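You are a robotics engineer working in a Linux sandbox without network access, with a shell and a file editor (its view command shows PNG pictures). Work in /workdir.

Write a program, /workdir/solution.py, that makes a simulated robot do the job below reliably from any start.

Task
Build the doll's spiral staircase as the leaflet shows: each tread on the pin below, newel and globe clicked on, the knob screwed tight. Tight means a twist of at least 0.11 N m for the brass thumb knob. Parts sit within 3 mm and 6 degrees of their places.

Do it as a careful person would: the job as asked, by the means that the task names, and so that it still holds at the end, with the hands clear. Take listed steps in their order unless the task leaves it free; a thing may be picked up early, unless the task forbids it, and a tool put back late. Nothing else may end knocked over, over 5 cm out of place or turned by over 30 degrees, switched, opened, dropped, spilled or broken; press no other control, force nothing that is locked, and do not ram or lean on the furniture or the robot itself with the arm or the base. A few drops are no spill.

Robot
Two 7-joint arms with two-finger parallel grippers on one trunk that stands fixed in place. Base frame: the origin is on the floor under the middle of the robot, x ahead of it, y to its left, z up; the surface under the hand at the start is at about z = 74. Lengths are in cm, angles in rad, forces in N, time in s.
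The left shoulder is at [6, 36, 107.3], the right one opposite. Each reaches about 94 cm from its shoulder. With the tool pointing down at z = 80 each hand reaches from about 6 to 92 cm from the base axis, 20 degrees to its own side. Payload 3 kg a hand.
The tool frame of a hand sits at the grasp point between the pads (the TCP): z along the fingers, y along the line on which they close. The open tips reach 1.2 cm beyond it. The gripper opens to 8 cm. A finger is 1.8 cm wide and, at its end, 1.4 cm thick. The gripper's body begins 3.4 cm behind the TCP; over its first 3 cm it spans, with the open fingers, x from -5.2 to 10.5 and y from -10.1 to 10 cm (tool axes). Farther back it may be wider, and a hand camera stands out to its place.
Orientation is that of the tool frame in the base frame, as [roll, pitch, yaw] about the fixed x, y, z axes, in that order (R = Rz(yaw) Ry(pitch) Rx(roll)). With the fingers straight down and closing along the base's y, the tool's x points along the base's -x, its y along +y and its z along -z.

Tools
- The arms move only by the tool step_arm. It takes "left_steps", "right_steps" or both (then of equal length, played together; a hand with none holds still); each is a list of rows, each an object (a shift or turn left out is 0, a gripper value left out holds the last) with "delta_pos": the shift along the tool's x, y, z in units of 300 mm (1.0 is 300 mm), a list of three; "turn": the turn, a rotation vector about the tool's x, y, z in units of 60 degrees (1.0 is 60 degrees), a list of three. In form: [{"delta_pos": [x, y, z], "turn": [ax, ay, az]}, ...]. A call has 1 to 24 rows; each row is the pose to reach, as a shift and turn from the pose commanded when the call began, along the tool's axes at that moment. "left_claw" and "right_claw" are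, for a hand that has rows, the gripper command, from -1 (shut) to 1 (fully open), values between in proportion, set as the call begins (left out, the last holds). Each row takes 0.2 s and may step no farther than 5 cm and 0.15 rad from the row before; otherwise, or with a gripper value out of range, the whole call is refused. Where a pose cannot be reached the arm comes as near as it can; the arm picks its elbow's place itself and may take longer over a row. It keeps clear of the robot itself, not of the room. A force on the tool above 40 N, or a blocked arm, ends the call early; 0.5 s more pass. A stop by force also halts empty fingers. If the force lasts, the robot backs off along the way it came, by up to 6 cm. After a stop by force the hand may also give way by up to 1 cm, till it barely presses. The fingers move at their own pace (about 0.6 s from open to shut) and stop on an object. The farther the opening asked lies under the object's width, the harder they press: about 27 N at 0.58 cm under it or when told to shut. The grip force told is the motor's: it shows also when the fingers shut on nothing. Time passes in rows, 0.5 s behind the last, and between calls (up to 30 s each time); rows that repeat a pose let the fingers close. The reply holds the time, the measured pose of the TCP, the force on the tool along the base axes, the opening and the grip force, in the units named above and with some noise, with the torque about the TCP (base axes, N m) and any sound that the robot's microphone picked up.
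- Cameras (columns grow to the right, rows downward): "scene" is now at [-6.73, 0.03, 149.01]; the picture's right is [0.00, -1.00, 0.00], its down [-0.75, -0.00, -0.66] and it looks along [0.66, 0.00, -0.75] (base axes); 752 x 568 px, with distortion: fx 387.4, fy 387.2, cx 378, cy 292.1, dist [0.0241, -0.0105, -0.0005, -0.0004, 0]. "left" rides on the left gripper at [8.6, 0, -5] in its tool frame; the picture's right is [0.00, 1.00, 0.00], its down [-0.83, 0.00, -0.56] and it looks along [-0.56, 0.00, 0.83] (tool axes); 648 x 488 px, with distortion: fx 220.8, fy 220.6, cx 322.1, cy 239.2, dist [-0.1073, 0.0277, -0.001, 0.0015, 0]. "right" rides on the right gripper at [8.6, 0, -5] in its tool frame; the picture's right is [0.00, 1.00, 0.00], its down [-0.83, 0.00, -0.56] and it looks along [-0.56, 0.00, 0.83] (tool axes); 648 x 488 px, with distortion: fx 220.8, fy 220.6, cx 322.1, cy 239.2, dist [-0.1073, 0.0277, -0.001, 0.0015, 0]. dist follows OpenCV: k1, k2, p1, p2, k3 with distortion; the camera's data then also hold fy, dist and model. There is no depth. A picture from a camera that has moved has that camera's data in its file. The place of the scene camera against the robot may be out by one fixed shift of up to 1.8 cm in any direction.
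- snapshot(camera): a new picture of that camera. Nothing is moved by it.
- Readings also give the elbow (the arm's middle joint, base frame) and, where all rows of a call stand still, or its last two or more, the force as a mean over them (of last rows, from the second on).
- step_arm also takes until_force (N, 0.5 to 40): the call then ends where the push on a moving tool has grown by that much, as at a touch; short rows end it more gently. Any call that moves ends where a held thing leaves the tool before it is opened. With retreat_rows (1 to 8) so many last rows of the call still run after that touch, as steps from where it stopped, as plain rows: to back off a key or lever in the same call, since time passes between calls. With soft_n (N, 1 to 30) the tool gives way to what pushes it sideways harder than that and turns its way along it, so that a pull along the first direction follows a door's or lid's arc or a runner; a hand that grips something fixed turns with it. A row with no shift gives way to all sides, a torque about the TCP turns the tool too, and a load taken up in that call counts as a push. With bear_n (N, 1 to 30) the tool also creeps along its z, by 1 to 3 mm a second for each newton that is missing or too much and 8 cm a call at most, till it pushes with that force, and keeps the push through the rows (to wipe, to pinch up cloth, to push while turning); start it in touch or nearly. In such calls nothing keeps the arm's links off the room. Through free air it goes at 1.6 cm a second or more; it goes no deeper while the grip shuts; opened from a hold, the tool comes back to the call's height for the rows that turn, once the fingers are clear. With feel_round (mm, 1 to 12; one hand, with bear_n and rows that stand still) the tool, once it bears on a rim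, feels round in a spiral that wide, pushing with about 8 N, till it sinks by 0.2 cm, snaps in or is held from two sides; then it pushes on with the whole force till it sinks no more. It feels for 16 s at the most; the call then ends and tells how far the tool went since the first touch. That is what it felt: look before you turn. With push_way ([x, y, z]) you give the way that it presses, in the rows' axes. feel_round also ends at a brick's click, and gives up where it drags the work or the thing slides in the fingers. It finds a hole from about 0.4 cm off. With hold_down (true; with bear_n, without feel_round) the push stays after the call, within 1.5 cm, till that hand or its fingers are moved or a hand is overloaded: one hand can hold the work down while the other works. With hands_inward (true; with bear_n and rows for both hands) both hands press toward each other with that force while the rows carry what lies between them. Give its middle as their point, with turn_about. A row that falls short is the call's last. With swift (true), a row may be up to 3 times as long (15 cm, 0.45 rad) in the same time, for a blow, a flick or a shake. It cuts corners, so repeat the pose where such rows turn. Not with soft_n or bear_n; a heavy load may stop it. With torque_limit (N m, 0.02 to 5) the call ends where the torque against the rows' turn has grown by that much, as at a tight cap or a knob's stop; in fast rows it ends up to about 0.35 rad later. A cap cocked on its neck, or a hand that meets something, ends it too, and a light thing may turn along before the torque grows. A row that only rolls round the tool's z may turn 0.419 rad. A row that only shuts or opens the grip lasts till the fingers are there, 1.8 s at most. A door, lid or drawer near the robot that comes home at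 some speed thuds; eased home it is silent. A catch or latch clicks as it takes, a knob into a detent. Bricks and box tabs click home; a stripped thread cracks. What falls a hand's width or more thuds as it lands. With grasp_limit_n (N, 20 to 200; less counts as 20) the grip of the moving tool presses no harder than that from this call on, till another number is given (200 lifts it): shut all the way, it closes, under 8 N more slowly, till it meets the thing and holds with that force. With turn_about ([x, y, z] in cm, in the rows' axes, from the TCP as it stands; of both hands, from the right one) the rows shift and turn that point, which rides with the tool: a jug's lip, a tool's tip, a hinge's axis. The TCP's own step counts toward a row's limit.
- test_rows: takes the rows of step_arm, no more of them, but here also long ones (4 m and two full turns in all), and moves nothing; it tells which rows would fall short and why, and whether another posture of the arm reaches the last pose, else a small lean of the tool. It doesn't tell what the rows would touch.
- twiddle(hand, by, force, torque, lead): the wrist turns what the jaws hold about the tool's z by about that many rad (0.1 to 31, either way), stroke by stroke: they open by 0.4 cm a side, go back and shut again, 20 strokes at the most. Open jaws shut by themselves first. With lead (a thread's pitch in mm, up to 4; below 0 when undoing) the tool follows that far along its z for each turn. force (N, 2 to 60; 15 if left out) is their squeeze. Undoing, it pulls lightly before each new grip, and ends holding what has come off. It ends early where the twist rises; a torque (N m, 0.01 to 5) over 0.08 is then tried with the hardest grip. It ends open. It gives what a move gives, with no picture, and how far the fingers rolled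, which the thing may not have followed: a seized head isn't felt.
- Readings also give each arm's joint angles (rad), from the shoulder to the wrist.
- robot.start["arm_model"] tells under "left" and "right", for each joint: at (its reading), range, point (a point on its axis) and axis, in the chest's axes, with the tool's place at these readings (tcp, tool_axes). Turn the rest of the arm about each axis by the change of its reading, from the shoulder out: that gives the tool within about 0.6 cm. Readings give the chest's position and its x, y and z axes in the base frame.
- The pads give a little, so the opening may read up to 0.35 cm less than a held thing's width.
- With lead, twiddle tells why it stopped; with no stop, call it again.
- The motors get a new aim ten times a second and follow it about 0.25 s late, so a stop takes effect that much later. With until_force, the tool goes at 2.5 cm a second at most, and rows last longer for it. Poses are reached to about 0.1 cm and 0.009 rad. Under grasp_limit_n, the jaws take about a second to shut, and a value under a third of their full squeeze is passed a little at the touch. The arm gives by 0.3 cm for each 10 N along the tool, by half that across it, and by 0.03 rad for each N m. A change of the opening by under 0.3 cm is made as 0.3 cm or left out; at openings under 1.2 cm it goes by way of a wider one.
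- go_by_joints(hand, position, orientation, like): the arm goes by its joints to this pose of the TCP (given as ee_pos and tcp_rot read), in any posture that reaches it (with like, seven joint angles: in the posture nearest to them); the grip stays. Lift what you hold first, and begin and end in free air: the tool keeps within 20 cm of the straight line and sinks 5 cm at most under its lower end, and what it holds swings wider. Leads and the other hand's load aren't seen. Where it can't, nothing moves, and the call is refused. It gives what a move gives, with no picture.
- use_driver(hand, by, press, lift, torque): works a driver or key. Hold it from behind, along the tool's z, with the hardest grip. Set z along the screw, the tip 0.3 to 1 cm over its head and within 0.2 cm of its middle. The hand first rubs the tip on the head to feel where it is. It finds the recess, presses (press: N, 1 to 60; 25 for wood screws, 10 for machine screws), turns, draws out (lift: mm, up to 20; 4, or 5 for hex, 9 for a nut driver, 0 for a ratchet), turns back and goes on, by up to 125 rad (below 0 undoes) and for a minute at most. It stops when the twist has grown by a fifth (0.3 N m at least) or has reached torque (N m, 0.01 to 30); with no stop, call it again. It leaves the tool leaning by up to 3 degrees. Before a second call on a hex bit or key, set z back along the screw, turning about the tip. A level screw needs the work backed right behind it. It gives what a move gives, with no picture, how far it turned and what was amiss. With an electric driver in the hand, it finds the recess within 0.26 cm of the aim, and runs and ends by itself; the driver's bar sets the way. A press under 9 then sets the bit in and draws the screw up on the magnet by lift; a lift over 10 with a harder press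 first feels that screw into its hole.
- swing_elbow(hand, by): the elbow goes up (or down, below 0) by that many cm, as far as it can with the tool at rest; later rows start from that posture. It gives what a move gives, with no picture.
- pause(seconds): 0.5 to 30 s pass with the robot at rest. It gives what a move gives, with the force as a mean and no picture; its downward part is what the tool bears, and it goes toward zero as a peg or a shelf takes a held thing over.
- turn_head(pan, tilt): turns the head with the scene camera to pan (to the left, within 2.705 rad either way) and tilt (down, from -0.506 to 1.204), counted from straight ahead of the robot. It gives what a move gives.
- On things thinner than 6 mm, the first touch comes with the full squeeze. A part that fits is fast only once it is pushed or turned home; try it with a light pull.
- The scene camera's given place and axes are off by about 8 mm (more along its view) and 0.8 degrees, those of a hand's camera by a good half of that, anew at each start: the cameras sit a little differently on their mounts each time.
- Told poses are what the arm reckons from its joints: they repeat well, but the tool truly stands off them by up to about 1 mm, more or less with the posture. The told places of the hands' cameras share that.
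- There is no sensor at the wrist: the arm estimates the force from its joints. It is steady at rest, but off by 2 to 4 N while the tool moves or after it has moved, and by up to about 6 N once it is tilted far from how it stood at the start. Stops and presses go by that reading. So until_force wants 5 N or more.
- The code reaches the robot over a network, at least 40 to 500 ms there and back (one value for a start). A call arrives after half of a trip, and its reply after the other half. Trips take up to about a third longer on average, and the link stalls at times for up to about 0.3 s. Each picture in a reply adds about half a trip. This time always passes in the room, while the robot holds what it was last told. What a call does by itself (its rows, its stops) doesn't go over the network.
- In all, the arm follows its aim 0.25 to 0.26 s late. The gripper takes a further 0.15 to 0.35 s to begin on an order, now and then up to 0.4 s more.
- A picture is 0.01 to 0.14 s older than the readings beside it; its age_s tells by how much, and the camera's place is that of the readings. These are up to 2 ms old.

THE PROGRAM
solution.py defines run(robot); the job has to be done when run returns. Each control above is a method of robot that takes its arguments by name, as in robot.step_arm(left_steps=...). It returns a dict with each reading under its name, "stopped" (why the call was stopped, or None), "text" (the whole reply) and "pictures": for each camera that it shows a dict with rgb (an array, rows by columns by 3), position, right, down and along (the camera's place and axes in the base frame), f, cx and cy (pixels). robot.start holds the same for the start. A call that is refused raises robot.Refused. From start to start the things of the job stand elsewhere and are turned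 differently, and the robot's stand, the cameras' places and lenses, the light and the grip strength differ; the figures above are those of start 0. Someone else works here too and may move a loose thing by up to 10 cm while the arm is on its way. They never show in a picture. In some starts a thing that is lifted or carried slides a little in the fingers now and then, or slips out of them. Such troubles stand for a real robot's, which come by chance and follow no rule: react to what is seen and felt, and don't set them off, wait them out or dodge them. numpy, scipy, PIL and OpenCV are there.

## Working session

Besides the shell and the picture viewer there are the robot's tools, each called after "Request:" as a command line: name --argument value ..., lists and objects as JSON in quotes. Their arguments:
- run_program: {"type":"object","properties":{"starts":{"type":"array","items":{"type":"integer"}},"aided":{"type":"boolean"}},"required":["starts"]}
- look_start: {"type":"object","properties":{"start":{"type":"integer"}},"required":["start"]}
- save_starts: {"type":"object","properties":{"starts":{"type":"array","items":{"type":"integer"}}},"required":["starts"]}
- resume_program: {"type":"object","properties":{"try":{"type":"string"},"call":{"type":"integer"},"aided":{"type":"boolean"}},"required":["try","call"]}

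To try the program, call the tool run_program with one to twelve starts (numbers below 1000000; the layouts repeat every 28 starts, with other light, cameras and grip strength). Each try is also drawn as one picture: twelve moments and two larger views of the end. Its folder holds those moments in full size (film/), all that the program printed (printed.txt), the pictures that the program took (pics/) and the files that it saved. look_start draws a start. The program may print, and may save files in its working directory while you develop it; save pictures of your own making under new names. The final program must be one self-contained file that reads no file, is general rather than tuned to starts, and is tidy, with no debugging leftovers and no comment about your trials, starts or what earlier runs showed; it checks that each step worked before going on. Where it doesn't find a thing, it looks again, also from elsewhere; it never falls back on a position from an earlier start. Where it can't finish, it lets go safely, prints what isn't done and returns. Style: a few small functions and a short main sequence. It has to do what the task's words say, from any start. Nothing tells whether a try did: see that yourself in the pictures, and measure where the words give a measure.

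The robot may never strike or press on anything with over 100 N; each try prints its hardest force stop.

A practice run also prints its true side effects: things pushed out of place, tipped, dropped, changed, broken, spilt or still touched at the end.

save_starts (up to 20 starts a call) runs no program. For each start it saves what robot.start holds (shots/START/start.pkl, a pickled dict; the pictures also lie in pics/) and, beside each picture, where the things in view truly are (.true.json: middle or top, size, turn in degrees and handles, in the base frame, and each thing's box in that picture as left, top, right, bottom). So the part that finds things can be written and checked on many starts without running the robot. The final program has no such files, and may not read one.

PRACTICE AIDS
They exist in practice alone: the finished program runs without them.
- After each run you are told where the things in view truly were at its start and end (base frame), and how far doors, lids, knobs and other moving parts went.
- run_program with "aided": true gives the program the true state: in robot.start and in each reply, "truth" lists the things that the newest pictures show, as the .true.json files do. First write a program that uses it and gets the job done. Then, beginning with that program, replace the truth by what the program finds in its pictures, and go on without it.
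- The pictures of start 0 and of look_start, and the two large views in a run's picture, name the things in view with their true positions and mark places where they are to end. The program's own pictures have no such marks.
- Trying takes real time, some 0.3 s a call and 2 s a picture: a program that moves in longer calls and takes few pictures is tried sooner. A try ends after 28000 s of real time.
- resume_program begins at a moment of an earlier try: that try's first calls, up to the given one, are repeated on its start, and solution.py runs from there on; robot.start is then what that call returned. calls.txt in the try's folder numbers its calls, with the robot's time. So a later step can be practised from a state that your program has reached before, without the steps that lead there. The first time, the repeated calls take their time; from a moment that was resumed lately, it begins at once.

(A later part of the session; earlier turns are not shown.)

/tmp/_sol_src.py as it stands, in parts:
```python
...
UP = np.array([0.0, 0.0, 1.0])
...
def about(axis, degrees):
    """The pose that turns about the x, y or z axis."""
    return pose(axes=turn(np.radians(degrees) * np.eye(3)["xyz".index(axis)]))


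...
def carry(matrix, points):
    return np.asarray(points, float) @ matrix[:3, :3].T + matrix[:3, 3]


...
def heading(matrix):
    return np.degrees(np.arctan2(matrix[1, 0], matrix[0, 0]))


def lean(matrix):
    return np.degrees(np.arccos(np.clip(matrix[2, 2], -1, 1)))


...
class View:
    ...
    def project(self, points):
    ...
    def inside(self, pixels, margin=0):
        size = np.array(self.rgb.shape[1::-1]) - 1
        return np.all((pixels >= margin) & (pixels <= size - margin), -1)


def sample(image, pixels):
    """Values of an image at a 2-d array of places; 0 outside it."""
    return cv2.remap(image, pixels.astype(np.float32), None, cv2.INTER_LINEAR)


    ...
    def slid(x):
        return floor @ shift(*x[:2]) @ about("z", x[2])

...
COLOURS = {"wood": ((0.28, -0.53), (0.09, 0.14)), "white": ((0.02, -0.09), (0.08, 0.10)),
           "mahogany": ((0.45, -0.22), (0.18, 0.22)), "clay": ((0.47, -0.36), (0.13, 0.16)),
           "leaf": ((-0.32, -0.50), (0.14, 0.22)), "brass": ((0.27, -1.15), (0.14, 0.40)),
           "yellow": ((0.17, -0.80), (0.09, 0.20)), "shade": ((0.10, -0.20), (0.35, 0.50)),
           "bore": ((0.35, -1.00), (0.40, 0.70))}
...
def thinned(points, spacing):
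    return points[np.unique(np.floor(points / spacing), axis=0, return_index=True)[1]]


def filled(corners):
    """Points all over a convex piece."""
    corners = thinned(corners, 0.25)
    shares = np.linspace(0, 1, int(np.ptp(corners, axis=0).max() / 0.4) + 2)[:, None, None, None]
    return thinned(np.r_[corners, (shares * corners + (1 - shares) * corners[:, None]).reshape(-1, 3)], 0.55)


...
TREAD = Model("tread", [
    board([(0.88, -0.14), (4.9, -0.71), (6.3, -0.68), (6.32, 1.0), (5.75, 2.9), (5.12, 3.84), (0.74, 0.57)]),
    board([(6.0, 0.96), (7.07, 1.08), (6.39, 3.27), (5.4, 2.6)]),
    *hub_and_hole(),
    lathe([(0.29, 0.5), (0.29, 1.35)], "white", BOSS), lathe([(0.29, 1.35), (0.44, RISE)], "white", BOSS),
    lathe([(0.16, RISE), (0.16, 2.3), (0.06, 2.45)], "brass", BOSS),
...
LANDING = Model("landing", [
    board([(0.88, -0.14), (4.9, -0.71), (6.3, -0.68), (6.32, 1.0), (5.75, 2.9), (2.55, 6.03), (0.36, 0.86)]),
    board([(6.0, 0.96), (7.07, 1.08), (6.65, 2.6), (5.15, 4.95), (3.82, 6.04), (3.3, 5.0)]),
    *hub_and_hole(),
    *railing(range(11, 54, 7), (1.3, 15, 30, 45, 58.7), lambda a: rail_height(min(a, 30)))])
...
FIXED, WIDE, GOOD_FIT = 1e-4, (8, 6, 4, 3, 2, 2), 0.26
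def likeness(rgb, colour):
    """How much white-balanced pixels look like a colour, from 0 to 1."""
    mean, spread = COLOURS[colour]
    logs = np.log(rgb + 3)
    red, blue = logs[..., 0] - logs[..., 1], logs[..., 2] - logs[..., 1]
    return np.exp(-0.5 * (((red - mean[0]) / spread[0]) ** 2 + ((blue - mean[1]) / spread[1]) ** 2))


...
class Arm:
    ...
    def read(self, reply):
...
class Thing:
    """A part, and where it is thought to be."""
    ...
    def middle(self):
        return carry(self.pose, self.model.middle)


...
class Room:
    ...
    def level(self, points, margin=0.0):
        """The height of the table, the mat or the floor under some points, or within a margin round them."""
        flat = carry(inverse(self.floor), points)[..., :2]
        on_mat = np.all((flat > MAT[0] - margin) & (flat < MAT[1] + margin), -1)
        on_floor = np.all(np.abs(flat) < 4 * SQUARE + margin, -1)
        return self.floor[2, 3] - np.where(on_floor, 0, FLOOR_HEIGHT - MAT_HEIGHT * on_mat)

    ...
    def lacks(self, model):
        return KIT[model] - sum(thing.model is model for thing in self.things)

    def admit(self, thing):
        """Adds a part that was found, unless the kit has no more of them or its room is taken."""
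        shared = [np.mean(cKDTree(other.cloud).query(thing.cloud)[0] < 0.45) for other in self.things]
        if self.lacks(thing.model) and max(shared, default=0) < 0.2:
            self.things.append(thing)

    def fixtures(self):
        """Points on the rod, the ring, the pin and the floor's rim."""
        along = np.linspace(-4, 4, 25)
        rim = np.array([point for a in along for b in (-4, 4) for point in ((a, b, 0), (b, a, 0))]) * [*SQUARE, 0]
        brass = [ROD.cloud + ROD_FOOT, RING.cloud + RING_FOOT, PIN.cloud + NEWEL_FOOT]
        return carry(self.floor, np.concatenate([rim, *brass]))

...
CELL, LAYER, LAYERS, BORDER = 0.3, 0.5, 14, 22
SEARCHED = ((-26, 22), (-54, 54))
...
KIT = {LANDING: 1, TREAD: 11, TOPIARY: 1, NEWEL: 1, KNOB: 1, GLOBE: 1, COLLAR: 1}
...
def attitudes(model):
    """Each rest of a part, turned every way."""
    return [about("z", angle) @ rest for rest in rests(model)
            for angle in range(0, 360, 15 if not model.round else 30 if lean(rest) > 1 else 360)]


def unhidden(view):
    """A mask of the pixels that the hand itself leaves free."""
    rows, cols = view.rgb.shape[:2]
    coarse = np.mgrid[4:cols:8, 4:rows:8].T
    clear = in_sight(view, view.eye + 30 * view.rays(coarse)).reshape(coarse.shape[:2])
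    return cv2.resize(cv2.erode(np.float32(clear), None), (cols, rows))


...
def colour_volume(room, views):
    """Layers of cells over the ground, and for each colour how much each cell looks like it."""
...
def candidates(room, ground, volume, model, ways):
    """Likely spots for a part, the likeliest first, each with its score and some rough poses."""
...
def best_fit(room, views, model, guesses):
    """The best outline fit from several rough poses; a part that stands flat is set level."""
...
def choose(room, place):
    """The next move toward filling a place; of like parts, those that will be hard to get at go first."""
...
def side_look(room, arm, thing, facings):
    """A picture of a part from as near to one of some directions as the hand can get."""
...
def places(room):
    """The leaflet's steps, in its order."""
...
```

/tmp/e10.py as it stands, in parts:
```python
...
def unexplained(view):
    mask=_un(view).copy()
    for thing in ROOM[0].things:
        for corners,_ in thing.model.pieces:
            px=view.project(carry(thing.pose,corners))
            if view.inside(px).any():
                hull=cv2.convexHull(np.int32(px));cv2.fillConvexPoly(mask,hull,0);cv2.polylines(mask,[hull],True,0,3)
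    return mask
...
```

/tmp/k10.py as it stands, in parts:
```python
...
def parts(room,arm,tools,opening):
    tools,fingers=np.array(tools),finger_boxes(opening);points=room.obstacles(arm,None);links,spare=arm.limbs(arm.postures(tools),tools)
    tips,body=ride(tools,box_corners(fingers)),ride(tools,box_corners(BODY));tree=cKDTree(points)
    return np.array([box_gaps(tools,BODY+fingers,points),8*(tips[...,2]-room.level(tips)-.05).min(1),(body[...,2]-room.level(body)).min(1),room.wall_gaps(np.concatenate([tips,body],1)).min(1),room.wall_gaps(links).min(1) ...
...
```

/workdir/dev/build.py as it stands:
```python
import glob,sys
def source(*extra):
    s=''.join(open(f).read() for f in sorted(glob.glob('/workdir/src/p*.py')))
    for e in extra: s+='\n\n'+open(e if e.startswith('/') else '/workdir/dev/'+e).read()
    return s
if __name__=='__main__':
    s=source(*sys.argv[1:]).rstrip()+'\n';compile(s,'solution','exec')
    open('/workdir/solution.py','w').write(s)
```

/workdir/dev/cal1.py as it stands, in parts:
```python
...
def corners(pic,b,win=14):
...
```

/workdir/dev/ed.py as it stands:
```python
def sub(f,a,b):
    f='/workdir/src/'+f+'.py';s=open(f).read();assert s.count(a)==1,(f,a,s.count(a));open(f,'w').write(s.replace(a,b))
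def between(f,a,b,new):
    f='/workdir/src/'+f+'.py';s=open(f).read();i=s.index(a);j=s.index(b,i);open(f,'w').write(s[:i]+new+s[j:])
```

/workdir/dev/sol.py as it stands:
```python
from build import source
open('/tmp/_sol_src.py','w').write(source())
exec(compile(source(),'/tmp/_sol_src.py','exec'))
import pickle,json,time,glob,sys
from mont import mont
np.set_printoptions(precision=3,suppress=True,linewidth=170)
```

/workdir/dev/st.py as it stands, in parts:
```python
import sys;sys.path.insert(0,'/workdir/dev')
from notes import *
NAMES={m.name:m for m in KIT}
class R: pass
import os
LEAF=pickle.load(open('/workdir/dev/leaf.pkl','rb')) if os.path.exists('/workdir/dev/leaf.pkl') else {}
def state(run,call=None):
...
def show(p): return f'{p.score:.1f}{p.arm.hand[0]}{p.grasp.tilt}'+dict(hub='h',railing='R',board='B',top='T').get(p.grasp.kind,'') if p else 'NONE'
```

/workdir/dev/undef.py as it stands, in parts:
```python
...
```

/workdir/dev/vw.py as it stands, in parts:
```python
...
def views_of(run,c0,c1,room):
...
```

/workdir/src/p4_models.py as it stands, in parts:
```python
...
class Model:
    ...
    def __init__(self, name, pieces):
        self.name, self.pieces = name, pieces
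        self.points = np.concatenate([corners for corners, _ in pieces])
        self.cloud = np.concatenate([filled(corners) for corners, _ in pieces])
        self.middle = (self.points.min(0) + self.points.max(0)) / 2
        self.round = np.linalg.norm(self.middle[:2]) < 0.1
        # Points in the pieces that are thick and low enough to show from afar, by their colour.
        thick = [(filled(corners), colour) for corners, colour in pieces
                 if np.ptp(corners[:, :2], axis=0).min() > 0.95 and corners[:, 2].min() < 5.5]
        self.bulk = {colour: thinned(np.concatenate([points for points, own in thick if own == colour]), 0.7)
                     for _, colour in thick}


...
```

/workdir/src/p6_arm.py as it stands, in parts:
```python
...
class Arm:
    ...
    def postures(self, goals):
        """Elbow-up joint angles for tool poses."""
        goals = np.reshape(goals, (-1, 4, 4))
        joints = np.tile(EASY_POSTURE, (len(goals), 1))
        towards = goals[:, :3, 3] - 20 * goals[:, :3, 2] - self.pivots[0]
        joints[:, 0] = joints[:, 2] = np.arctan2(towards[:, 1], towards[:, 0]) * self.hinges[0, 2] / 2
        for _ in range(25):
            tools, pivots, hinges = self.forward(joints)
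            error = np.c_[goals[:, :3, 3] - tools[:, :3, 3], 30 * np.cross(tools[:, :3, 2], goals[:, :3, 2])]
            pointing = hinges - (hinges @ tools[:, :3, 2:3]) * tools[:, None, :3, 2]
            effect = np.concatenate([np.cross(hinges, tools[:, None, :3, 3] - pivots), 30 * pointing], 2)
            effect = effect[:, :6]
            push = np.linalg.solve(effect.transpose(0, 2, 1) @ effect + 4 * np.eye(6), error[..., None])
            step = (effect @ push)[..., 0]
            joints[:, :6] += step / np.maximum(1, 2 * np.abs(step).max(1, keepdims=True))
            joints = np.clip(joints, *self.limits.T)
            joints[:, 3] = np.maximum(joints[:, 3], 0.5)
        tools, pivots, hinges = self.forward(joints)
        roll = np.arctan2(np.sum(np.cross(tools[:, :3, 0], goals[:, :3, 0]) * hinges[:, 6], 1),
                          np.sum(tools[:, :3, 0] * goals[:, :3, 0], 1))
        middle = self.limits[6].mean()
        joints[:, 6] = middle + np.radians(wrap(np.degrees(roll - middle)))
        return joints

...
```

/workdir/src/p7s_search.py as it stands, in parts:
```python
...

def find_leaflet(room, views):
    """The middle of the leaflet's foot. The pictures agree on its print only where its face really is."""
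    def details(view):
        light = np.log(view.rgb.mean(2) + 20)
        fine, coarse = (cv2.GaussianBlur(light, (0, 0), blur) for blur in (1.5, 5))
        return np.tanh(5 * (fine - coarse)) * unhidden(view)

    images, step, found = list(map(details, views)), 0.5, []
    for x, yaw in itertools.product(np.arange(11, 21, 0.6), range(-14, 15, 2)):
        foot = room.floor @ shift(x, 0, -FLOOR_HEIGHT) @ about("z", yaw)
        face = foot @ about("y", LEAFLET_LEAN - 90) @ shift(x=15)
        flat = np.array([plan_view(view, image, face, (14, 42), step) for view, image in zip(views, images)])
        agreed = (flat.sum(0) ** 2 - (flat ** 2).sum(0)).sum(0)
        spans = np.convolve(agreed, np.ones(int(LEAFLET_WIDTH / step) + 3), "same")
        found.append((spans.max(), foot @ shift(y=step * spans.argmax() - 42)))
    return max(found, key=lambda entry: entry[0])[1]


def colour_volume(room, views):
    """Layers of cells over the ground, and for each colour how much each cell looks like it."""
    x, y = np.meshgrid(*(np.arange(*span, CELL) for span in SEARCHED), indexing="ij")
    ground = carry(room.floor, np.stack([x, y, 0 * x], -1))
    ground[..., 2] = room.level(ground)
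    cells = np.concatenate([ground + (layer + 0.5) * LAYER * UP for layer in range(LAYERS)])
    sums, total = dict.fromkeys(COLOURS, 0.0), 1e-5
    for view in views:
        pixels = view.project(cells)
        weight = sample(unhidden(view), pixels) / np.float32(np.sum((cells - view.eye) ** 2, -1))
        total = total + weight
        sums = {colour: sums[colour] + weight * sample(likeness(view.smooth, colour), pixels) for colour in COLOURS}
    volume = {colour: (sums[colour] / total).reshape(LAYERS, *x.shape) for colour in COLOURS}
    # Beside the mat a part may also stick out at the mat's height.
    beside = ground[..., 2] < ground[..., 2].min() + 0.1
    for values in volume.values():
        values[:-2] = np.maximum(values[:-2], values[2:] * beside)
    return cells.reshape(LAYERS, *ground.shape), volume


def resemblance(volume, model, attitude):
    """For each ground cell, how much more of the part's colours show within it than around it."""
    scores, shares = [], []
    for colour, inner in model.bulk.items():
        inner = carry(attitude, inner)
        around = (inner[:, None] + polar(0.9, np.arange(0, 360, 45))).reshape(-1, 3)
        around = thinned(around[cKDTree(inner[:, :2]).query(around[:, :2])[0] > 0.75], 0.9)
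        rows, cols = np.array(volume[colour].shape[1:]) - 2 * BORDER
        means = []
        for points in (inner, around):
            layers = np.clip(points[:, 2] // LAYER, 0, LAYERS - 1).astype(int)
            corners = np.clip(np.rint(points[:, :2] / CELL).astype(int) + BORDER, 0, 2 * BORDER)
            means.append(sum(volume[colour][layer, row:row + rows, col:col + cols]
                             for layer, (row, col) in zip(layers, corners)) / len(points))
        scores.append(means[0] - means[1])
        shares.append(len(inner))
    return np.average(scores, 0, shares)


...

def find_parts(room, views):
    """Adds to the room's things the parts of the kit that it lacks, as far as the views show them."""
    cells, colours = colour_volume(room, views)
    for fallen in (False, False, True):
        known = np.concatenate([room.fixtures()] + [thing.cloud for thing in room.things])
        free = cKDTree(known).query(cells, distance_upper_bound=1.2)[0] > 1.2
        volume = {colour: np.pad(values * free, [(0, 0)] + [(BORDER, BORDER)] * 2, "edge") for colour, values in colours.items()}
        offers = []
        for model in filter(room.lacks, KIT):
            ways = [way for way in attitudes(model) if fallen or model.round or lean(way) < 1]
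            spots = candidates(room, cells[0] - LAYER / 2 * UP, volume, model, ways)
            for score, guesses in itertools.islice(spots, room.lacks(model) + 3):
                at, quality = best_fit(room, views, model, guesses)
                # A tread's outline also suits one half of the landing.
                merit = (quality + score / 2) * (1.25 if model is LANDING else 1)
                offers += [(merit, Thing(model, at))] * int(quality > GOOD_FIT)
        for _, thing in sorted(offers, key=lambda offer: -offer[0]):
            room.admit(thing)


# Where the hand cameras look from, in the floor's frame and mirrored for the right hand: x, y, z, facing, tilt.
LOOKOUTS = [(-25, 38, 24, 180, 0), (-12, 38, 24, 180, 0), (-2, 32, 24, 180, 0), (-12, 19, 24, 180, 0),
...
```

```bash
cd /workdir; cat dev/fp.py; cat dev/data.py | head -40; sed -i 's/if mode==.2.:$/if mode in "23":/' /tmp/e11.py; OMP_NUM_THREADS=1 python /tmp/e11.py 3 | cut -c1-300
```

```text
"""find_parts on the recorded survey: python fp.py RUN..."""
import sys;sys.path.insert(0,'/workdir/dev')
from st import *
def pics(run):
    P=sorted((f for f in glob.glob(rundir(run)+'/pics/*.png') if '/000_' not in f),key=lambda f:int(f.split('/')[-1].split('_')[0]))
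    return [f for f in P if 'scene' not in f]
def surveyed(run):
    D,(floor,m)=pickle.load(open(rundir(run)+'/views.pkl','rb'));room=state(run,-1);V=[]
    for d,f in zip(D,pics(run)):
        assert d['hand'] in f
        V.append(mkview(dict(d,rgb=cv2.imread(f)[...,::-1],cast=room.arms[HANDS.index(d['hand'])].cast),run).correct(m[d['hand']]))
    return room,V
if __name__=='__main__':
  import sol
  for run in sys.argv[1:]:
    room,V=surveyed(run);old=room.things;room.things=[];t0=time.time()
    find_parts(room,V)
    s=int(run.split('start')[1])%28;T={}
    for f in glob.glob(f'/workdir/shots/{s}/pics/*.true.json'):
        for t in json.load(open(f))['things']: T[(t['name'],tuple(t['centre']))]=t
    T=[Thing(MODELS[t['name']],true_pose(t)) for t in T.values() if t['name'] in MODELS]
    out=[]
    for t in room.things:
        c=[u for u in (T if t.model is not GLOBE else old) if u.model is t.model]
        e=min([np.linalg.norm((u.middle-t.middle)[:2]) for u in c],default=-1)
        vs=sorted([v for v in V if in_sight(v,t.middle[None])[0]],key=lambda v:np.linalg.norm(v.eye-t.middle))[:7]
        q=fit(vs,t.model,t.pose,(.02,.002),(2,))[1]
        if t.model is not TREAD or e>.3 or lean(t.pose)>3: out.append(f'{t.model.name[:3]} e{e:.2f} L{lean(t.pose):.0f} q{q:.2f}')
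    print(run,'lacks',[m.name for m in KIT if room.lacks(m)],' | '.join(out),round(time.time()-t0),flush=True)
from sol import *
import os
def survey(path):
    cache=path+'/cal.pkl'
    out,oj=pickle.load(open(path+'/survey.pkl','rb'))
    views=[View(o['pic'],o['hand'],o['tool']).balance(np.ones(3)) for o in out]
    if os.path.exists(cache): floor,m=pickle.load(open(cache,'rb'))
    else:
        floor,m=calibrate(views,74);pickle.dump((floor,m),open(cache,'wb'))
    T={}
    for v,o in zip(views,out):
        v.correct(m[v.hand]);v.name=o['name']
        for t in o['truth'] or []: T[(t['name'],tuple(t['centre']))]=t
    return views,floor,list(T.values()),oj
MODELS={'stair tread':TREAD,'wide landing':LANDING,'wooden collar':COLLAR,'tiny bay topiary':TOPIARY,'brass thumb knob':KNOB,'newel post':NEWEL}
def true_pose(t):
    c={'stair tread':(3.08,1.45,3.75),'wide landing':(3.08,2.55,3.8)}.get(t['name'],(0,0,t['size'][2]/2))
    return pose(t['centre'])@about('z',t['yaw'])@shift(*(-np.array(c)))
def balanced(views,floor):
    for h in HANDS:
        vs=[v for v in views if v.hand==h]
        if vs:
            c=colour_cast(vs,floor)
            for v in vs:v.balance(c)
    return views
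def start0():
    X=np.load('/workdir/dev/cal_start0.npy');V={}
    for run in ('005_start0','006_start0'):
        for n,p in pickle.load(open(f'/workdir/runs/{run}/pics.pkl','rb')).items():
            if n[0]=='h':continue
            h=p.get('hand') or ('left' if n[0]=='d' else 'right')
            v=View(p,h);A=np.c_[[0,1,0],[-.8264,0,-.563],[-.563,0,.8264]]
            v.tool=v.told@inverse(pose((8.55,0,-5.03),A));v.name=n
            V[n]=v.correct(X[6:12] if h=='right' else X[12:18])
    cache='/workdir/dev/cal_s0.pkl'
    if not os.path.exists(cache): pickle.dump(calibrate(list(V.values()),74),open(cache,'wb'))
    floor,m=pickle.load(open(cache,'rb'))
    for v in V.values(): v.correct(m[v.hand])
    balanced([v for n,v in V.items() if n[0] in 'rl'],floor)
    for h,k in (('left','l0'),('right','r0')):
{'wood': 45, 'mahogany': 17}
036_start97 0.20[16, -28] 0.20[1, 7]**[77.3  3.6 76.6]L111 q0.47** 0.19[9, 6]**[84.1  0.4 77.1]L115 q0.14** 0.16[15, -24] 0.13[8, 4]**[83.7  0.3 76.8]L123 q0.15** 0.12[8, 10]**[79.7  7.6 77.8]L93 q0.16** 0.10[1, 7]**[77.3  3.6 76.6]L111 q0.47** 10
036_start59 0.31[-20, -49] 0.22[0, 7]**[55.8 13.6 76.9]L102 q0.43** 0.22[-24, -51] 0.19[3, 0]**[57.1  6.8 79. ]L88 q0.17** 0.18[9, -13] 0.18[7, -34] 0.18[-20, -53] 0.17[14, -7] 4
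036_start114 0.42[0, 5]**[66.2  4.8 78.2]L99 q0.48** 0.26[-3, 9] 0.24[16, -19] 0.20[1, 6]**[67.   6.9 77.9]L121 q0.16** 0.16[-2, 5]**[64.   6.7 80.1]L0 q0.15** 0.12[0, 10] 6
036_start86 0.34[-7, -7]**[58.7 -5.8 77.6]L101 q0.49** 0.27[-8, -1] 0.24[16, -19] 0.22[-5, -6]**[61.5 -3.7 76.6]L103 q0.14** 0.19[-9, -6]**[57.3 -6.2 78. ]L100 q0.16** 0.16[-6, 0] 7
036_start42 0.34[-13, -28]**[ 62.6 -31.8  75.7]L97 q0.59** 0.23[-6, -29]**[ 69.5 -33.4  75.8]L130 q0.10** 0.21[12, -11] 0.15[-13, -26]**[ 63.2 -29.2  76.3]L100 q0.08** 0.10[-6, -31] 5
036_start101 0.35[-13, -8]**[ 63.4 -15.9  76.5]L96 q0.57** 0.34[-13, -1] 0.23[-15, -8]**[ 60.8 -16.2  79.1]L90 q0.13** 0.22[15, -19] 0.19[-14, -1] 0.13[-10, -2]**[ 66.7 -13.1  76. ]L95 q0.07** 0.11[-10, -8]**[ 64.1 -15.8  76.9]L93 q0.15** 9
036_start88 0.27[-10, 3]**[58.8 -3.9 77.5]L104 q0.44** 0.21[12, -11] 0.19[-8, 10] 0.16[-5, 8] 0.13[-9, 11] 0.12[12, -8] 3
```

```bash
cd /workdir; cp -r src /tmp/src_bak1; cat > /tmp/e12.py <<'EOF'
import sys;sys.path.insert(0,'/workdir/dev')
from ed import *
between('p4_models','        # Points in the pieces that are thick','\n\nBOSS','''        # Points that tell the part from afar, by their colour: its thick, low pieces, or a stair's board and rail.
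        telling = [(filled(corners), colour) for corners, colour in pieces
                   if (np.ptp(corners[:, 0]) > 0.95 and corners[:, 2].min() < 5.5 if self.round
                       else colour in ("wood", "mahogany"))]
        self.bulk = {colour: thinned(np.concatenate([points for points, own in telling if own == colour]), 0.7)
                     for _, colour in telling}
''')
sub('p7s_search','''def find_leaflet(''','''def unexplained(view, things):
    """A mask of the pixels that show neither the hand nor any of some parts."""
    mask = unhidden(view)
    for pixels in (view.project(carry(thing.pose, corners)) for thing in things for corners, _ in thing.model.pieces):
        if view.inside(pixels).any():
            cv2.fillConvexPoly(mask, cv2.convexHull(np.int32(pixels)), 0)
    return cv2.erode(mask, None)


def find_leaflet(''')
between('p7s_search','def colour_volume','def resemblance','''def colour_volume(room, views):
    """Ground cells, and for each colour how much the layers of cells over them look like it, known parts aside."""
    x, y = np.meshgrid(*(np.arange(*span, CELL) for span in SEARCHED), indexing="ij")
    ground = carry(room.floor, np.stack([x, y, 0 * x], -1))
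    ground[..., 2] = room.level(ground)
    cells = np.concatenate([ground + (layer + 0.5) * LAYER * UP for layer in range(LAYERS)])
    sums, total = dict.fromkeys(COLOURS, 0.0), 1e-5
    for view in views:
        pixels = view.project(cells)
        weight = sample(unexplained(view, room.things), pixels) / np.float32(np.sum((cells - view.eye) ** 2, -1))
        total = total + weight
        sums = {colour: sums[colour] + weight * sample(likeness(view.smooth, colour), pixels) for colour in COLOURS}
    known = cKDTree(np.concatenate([room.fixtures()] + [thing.cloud for thing in room.things]))
    free = known.query(cells, distance_upper_bound=1.2)[0] > 1.2
    volume = {colour: (free * sums[colour] / total).reshape(LAYERS, *x.shape) for colour in COLOURS}
    # Beside the mat a part may also stick out at the mat's height.
    beside = ground[..., 2] < ground[..., 2].min() + 0.1
    for values in volume.values():
        values[:-2] = np.maximum(values[:-2], values[2:] * beside)
    margins = [(0, 0), (BORDER, BORDER), (BORDER, BORDER)]
    return ground, {colour: np.pad(values, margins, "edge") for colour, values in volume.items()}


''')
between('p7s_search','def find_parts','# Where the hand cameras','''def identify(room, views, model, guesses):
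    """The part near some rough poses and how well it fits. A tread's outline also suits a part of the landing."""
    at, quality = best_fit(room, views, model, guesses)
    if not model.round and quality > GOOD_FIT - 0.06:
        other, way = (LANDING, -1) if model is TREAD else (TREAD, 1)
        other_at, rival = best_fit(room, views, other, [at @ about("z", way * angle) for angle in (0, 14, 28)])
        if rival > quality:
            return Thing(other, other_at), rival
    return Thing(model, at), quality


def find_parts(room, views):
    """Adds to the room's things the parts of the kit that it lacks, as far as the views show them."""
    for fallen in (False, False, True):
        if not any(map(room.lacks, KIT)):
            return
        offers, (ground, volume) = [], colour_volume(room, views)
        for model in filter(room.lacks, KIT):
            ways = [way for way in attitudes(model) if fallen or model.round or lean(way) < 1]
            spots = candidates(room, ground, volume, model, ways)
            for score, guesses in itertools.islice(spots, room.lacks(model) + (7 if fallen else 3)):
                thing, quality = identify(room, views, model, guesses)
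                offers += [(quality + score / 2, thing)] * int(quality > GOOD_FIT)
        for _, thing in sorted(offers, key=lambda offer: -offer[0]):
            room.admit(thing)


''')
EOF
python /tmp/e12.py; cat > dev/fl.py <<'EOF'
"""find_parts on later surveys"""
import sys;sys.path.insert(0,'/workdir/dev')
from vw import *
CASES=(('036_start97',261,184,228),('036_start59',325,250,290),('036_start114',326,239,285),('036_start86',289,241,288),('036_start42',415,339,380),('036_start101',343,299,342),('036_start88',111,63,110),('036_start59',209,135,175),('035_start88',387,340,386),('035_start114',None,0,0))
for run,prev,c0,c1 in CASES[:9][int(sys.argv[1])::2]:
    room=state(run,prev);V=views_of(run,c0,c1,room);room.things=[t for t in room.things if t.placed];t0=time.time();find_parts(room,V)
    print(run,len(V),'lacks',[m.name for m in KIT if room.lacks(m)],[f'{t.model.name[:3]}{t.middle.round(1)}L{lean(t.pose):.0f}' for t in room.things if t.model is LANDING or lean(t.pose)>10],round(time.time()-t0),flush=True)
EOF
(OMP_NUM_THREADS=1 python dev/fl.py 0 >/tmp/o0 2>&1 &  OMP_NUM_THREADS=1 python dev/fl.py 1 > /tmp/o1 2>&1; wait); cat /tmp/o0 /tmp/o1 | cut -c1-300
```

```text
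036_start97 18 lacks [] ['lan[ 79.6 -34.6  78.7]L0', 'tre[88.7 29.3 78.3]L10', 'tre[77.3  3.6 76.6]L111'] 76
036_start114 18 lacks [] ['lan[ 74.3 -28.7  78.7]L0', 'tre[66.2  4.8 78.3]L99'] 70
036_start42 17 lacks [] ['kno[52.7 11.8 75.6]L40', 'lan[ 83.5 -42.3  78.7]L0', 'tre[ 62.6 -31.8  75.7]L97'] 71
036_start88 20 lacks [] ['lan[ 78.9 -37.7  78.7]L0', 'tre[63.4 33.  78.2]L17', 'tre[58.8 -3.9 77.5]L104'] 80
035_start88 20 lacks [] ['tre[63.4 33.  78.3]L17', 'tre[63.7 -0.2 76.9]L99', 'lan[ 73.  -21.3  78.1]L97'] 92
036_start59 16 lacks [] ['lan[ 66.6 -26.7  78.7]L15', 'tre[55.8 13.6 76.9]L101'] 78
036_start86 20 lacks [] ['lan[ 74.3 -28.6  78.7]L0', 'tre[58.7 -5.8 77.6]L101'] 77
036_start101 18 lacks [] ['col[52.4 -6.9 75. ]L90', 'lan[ 89.9 -41.3  78.1]L11', 'tre[ 63.4 -15.9  76.5]L96'] 70
036_start59 16 lacks [] ['lan[ 66.6 -26.7  78.7]L15'] 57
```

```bash
cd /workdir; (OMP_NUM_THREADS=1 python dev/fp.py 031_start40 031_start51 031_start53 031_start63 032_start76 033_start90 033_start105 032_start87 >/tmp/o0 2>&1 &) ; cat > /tmp/e13.py <<'EOF'
import sys;sys.path.insert(0,'/workdir/dev')
from st import *
import cProfile,pstats
room=state('036_start114',75);place=list(places(room))[2]
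pr=cProfile.Profile();pr.enable();p=choose(room,place);pr.disable();print(show(p),lean(p.target))
pstats.Stats(pr).sort_stats('cumtime').print_stats(22)
EOF
OMP_NUM_THREADS=1 timeout 550 python /tmp/e13.py | cut -c1-150 | grep -v "^$"; cat /tmp/o0
```

```text
0.8r0T 70.5062209352414
         64889089 function calls (64888864 primitive calls) in 93.323 seconds
   Ordered by: cumulative time
   List reduced from 205 to 22 due to restriction <22>
   ncalls  tottime  percall  cumtime  percall filename:lineno(function)
        1    0.000    0.000   93.323   93.323 /tmp/_sol_src.py:1566(choose)
        3    0.000    0.000   92.645   30.882 /tmp/_sol_src.py:1464(plan_stopover)
      142    0.121    0.001   92.432    0.651 /tmp/_sol_src.py:1420(plan)
    29482    0.661    0.000   92.400    0.003 /tmp/_sol_src.py:1351(ease)
        1    0.000    0.000   91.315   91.315 /tmp/_sol_src.py:1537(plan_roll)
       32    0.001    0.000   91.198    2.850 /tmp/_sol_src.py:1539(onward)
      104    0.001    0.000   90.716    0.872 /tmp/_sol_src.py:1459(plan_to)
     5156    4.286    0.001   84.627    0.016 /tmp/_sol_src.py:871(margins)
     5156    6.118    0.001   63.713    0.012 /tmp/_sol_src.py:638(postures)
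   139212   16.740    0.000   37.662    0.000 /tmp/_sol_src.py:625(forward)
    17318    0.275    0.000    7.306    0.000 /tmp/_sol_src.py:865(ground_gaps)
    10342    5.061    0.000    6.206    0.001 /tmp/_sol_src.py:770(box_gaps)
   997913    5.452    0.000    5.452    0.000 /tmp/_sol_src.py:38(turn)
    34636    2.302    0.000    4.987    0.000 /tmp/_sol_src.py:819(level)
   431028    4.106    0.000    4.106    0.000 {method 'reduce' of 'numpy.ufunc' objects}
     5156    0.344    0.000    2.791    0.001 /tmp/_sol_src.py:675(limbs)
031_start40 lacks [] top e0.09 L0 q0.79 | new e0.08 L0 q0.73 | col e0.09 L0 q0.70 | kno e0.10 L0 q0.62 | glo e0.07 L0 q0.66 | lan e0.06 L9 q0.42 56
```

```bash
cd /workdir; python - <<'EOF'
import sys;sys.path.insert(0,'/workdir/dev')
from ed import *
sub('p6_arm','''            joints[:, :6] += step / np.maximum(1, 2 * np.abs(step).max(1, keepdims=True))
            joints = np.clip(joints, *self.limits.T)
            joints[:, 3] = np.maximum(joints[:, 3], 0.5)
''','''            before = joints.copy()
            joints[:, :6] += step / np.maximum(1, 2 * np.abs(step).max(1, keepdims=True))
            joints = np.clip(joints, *self.limits.T)
            joints[:, 3] = np.maximum(joints[:, 3], 0.5)
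            if np.abs(joints - before).max() < 2e-4:
                break
''')
EOF
OMP_NUM_THREADS=1 timeout 550 python /tmp/e13.py | cut -c1-150 | grep -v "^$" | head -3; python dev/build.py; python dev/undef.py x; cat /tmp/o0
```

```text
0.8r0T 70.5062209352414
         21735474 function calls (21735401 primitive calls) in 45.223 seconds
   Ordered by: cumulative time
undefined set()
unused ['_']
long [281, 679, 1309, 1664]
031_start40 lacks [] top e0.09 L0 q0.79 | new e0.08 L0 q0.73 | col e0.09 L0 q0.70 | kno e0.10 L0 q0.62 | glo e0.07 L0 q0.66 | lan e0.06 L9 q0.42 56
031_start51 lacks [] new e0.02 L0 q0.75 | glo e0.02 L0 q0.80 | top e0.03 L0 q0.70 | col e0.02 L0 q0.66 | kno e0.03 L0 q0.60 | lan e0.33 L0 q0.47 | tre e0.10 L15 q0.40 55
```

```bash
cd /workdir; awk 'length>120{print FILENAME":"FNR": "length": "$0}' src/p*.py; grep -n -B4 "^# -----" solution.py | cut -c1-60 | head -70; cat /tmp/o0
```

```text
src/p3_floor.py:104: 121:     found = least_squares(lambda x: (carry(slid(x), corners) - spots).ravel(), np.zeros(3), loss="soft_l1", f_scale=0.05)
src/p6_arm.py:129: 127:         """Points along the forearm and the wrist, and the reach to spare in cm, for postures that are meant for tool poses."""
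src/p8_plan.py:42: 123:             for angle in (13, angles[-1] - 3) for facing in (-90, 90) for tilt in (-135, -110, -90, -70, 70, 90, 110, 135)]
src/p9_hands.py:72: 122:     views = [view for side in sides for view in side_look(room, arm, thing, heading(start @ grasp.pose) + np.array(side))]
21-class Trouble(Exception):
22-    """A step did not work out."""
23-
24-
25:# -------------------------------------------------------
--
101-    """A tool pointing down, its camera toward `facing` 
102-    return pose(at) @ about("z", facing) @ about("y", -t
103-
104-
105:# ------------------------------------------------------
--
174-    x, y = np.meshgrid(*(np.arange(-h, h + step / 2, ste
175-    return sample(image, view.project(carry(frame, np.st
176-
177-
178:# ------------------------------------------------------
--
290-    seen = np.concatenate([sample(view.rgb, view.project
291-    return np.median((seen + 1) / (seen[:, 1:2] + 1), 0)
292-
293-
294:# ------------------------------------------------------
--
413-    shank = lathe([(0.35, -length), (0.35, -0.95)], "bra
414-    return Model("rod", [shank, lathe([(0.26, -0.95), (0
415-
416-
417:# ------------------------------------------------------
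--
547-        quality = tally(weight / (1 + (gap - effect @ ch
548-    return at, quality
549-
550-
551:# ------------------------------------------------------
--
738-
739-
740-
741-
742:# ------------------------------------------------------
--
983-                if all(map(arm.swing, [*arm.forward(stop
984-                    arm.run(goal)
985-                    return True
986-        return False
987:# ------------------------------------------------------
--
1266-
1267-
1268-
1269-
1270:# -----------------------------------------------------
--
1589-        raise Trouble(f"the fingers cannot get at the {
1590-    return plan
1591-
1592-
1593:# -----------------------------------------------------
--
1863-    if "torque asked" not in (reply["stopped"] or "") o
1864-        raise Trouble("the knob is not screwed down tig
1865-
1866-
1867:# -----------------------------------------------------
031_start40 lacks [] top e0.09 L0 q0.79 | new e0.08 L0 q0.73 | col e0.09 L0 q0.70 | kno e0.10 L0 q0.62 | glo e0.07 L0 q0.66 | lan e0.06 L9 q0.42 56
031_start51 lacks [] new e0.02 L0 q0.75 | glo e0.02 L0 q0.80 | top e0.03 L0 q0.70 | col e0.02 L0 q0.66 | kno e0.03 L0 q0.60 | lan e0.33 L0 q0.47 | tre e0.10 L15 q0.40 55
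031_start53 lacks [] new e0.03 L0 q0.73 | glo e0.02 L0 q0.80 | top e0.02 L0 q0.70 | col e0.03 L0 q0.69 | kno e0.04 L0 q0.64 | lan e0.02 L0 q0.44 | tre e0.07 L17 q0.40 55
```

```bash
cd /workdir; python - <<'EOF'
import sys;sys.path.insert(0,'/workdir/dev')
from ed import *
sub('p3_floor','''    found = least_squares(lambda x: (carry(slid(x), corners) - spots).ravel(), np.zeros(3), loss="soft_l1", f_scale=0.05)
''','''    found = least_squares(lambda x: (carry(slid(x), corners) - spots).ravel(), np.zeros(3),
                          loss="soft_l1", f_scale=0.05)
''')
sub('p6_arm','''"""Points along the forearm and the wrist, and the reach to spare in cm, for postures that are meant for tool poses."""''','''"""Points along the forearm and the wrist, and the reach to spare in cm, in postures meant for tool poses."""''')
sub('p8_plan','''            for angle in (13, angles[-1] - 3) for facing in (-90, 90) for tilt in (-135, -110, -90, -70, 70, 90, 110, 135)]''','''            for angle in (13, angles[-1] - 3) for facing in (-90, 90)
            for tilt in (-135, -110, -90, -70, 70, 90, 110, 135)]''')
sub('p9_hands','''    views = [view for side in sides for view in side_look(room, arm, thing, heading(start @ grasp.pose) + np.array(side))]''','''    facing = heading(start @ grasp.pose)
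    views = [view for side in sides for view in side_look(room, arm, thing, facing + np.array(side))]''')
s=open('dev/build.py').read()
s=s.replace("s=''.join(open(f).read() for f in sorted(glob.glob('/workdir/src/p*.py')))","s='\\n\\n\\n'.join(open(f).read().strip() for f in sorted(glob.glob('/workdir/src/p*.py')))+'\\n'")
open('dev/build.py','w').write(s)
EOF
python dev/build.py; python dev/undef.py x; sleep 240; cat /tmp/o0
```

```text
undefined set()
unused ['_']
long []
031_start40 lacks [] top e0.09 L0 q0.79 | new e0.08 L0 q0.73 | col e0.09 L0 q0.70 | kno e0.10 L0 q0.62 | glo e0.07 L0 q0.66 | lan e0.06 L9 q0.42 56
031_start51 lacks [] new e0.02 L0 q0.75 | glo e0.02 L0 q0.80 | top e0.03 L0 q0.70 | col e0.02 L0 q0.66 | kno e0.03 L0 q0.60 | lan e0.33 L0 q0.47 | tre e0.10 L15 q0.40 55
031_start53 lacks [] new e0.03 L0 q0.73 | glo e0.02 L0 q0.80 | top e0.02 L0 q0.70 | col e0.03 L0 q0.69 | kno e0.04 L0 q0.64 | lan e0.02 L0 q0.44 | tre e0.07 L17 q0.40 55
031_start63 lacks [] new e0.06 L0 q0.69 | col e0.02 L0 q0.70 | glo e0.02 L0 q0.76 | top e0.06 L0 q0.70 | kno e0.03 L0 q0.60 | tre e0.03 L15 q0.48 | lan e0.15 L0 q0.44 38
032_start76 lacks [] new e0.02 L0 q0.72 | kno e0.03 L0 q0.69 | top e0.02 L0 q0.71 | glo e0.04 L0 q0.74 | col e0.04 L0 q0.66 | lan e0.11 L0 q0.52 39
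033_start90 lacks [] kno e0.06 L0 q0.73 | top e0.07 L0 q0.72 | col e0.04 L0 q0.72 | new e0.05 L0 q0.68 | glo e0.00 L0 q0.53 | tre e0.09 L18 q0.45 | lan e0.33 L0 q0.45 | tre e0.05 L9 q0.43 43
033_start105 lacks [] kno e0.04 L35 q0.68 | top e0.03 L0 q0.65 | new e0.03 L0 q0.60 | glo e0.00 L0 q0.71 | col e0.03 L0 q0.61 | tre e0.05 L18 q0.45 | lan e0.10 L0 q0.41 | tre e0.12 L24 q0.42 39
032_start87 lacks [] top e0.05 L0 q0.76 | new e0.03 L0 q0.67 | kno e0.02 L0 q0.68 | glo e0.04 L0 q0.73 | col e0.03 L0 q0.67 | lan e0.01 L0 q0.33 41
```

```bash
cd /workdir; python dev/build.py devhooks.py main.py; python dev/undef.py; cp -r src /tmp/src_037
```

```text
undefined set()
unused ['SAVED', '_']
long 
```

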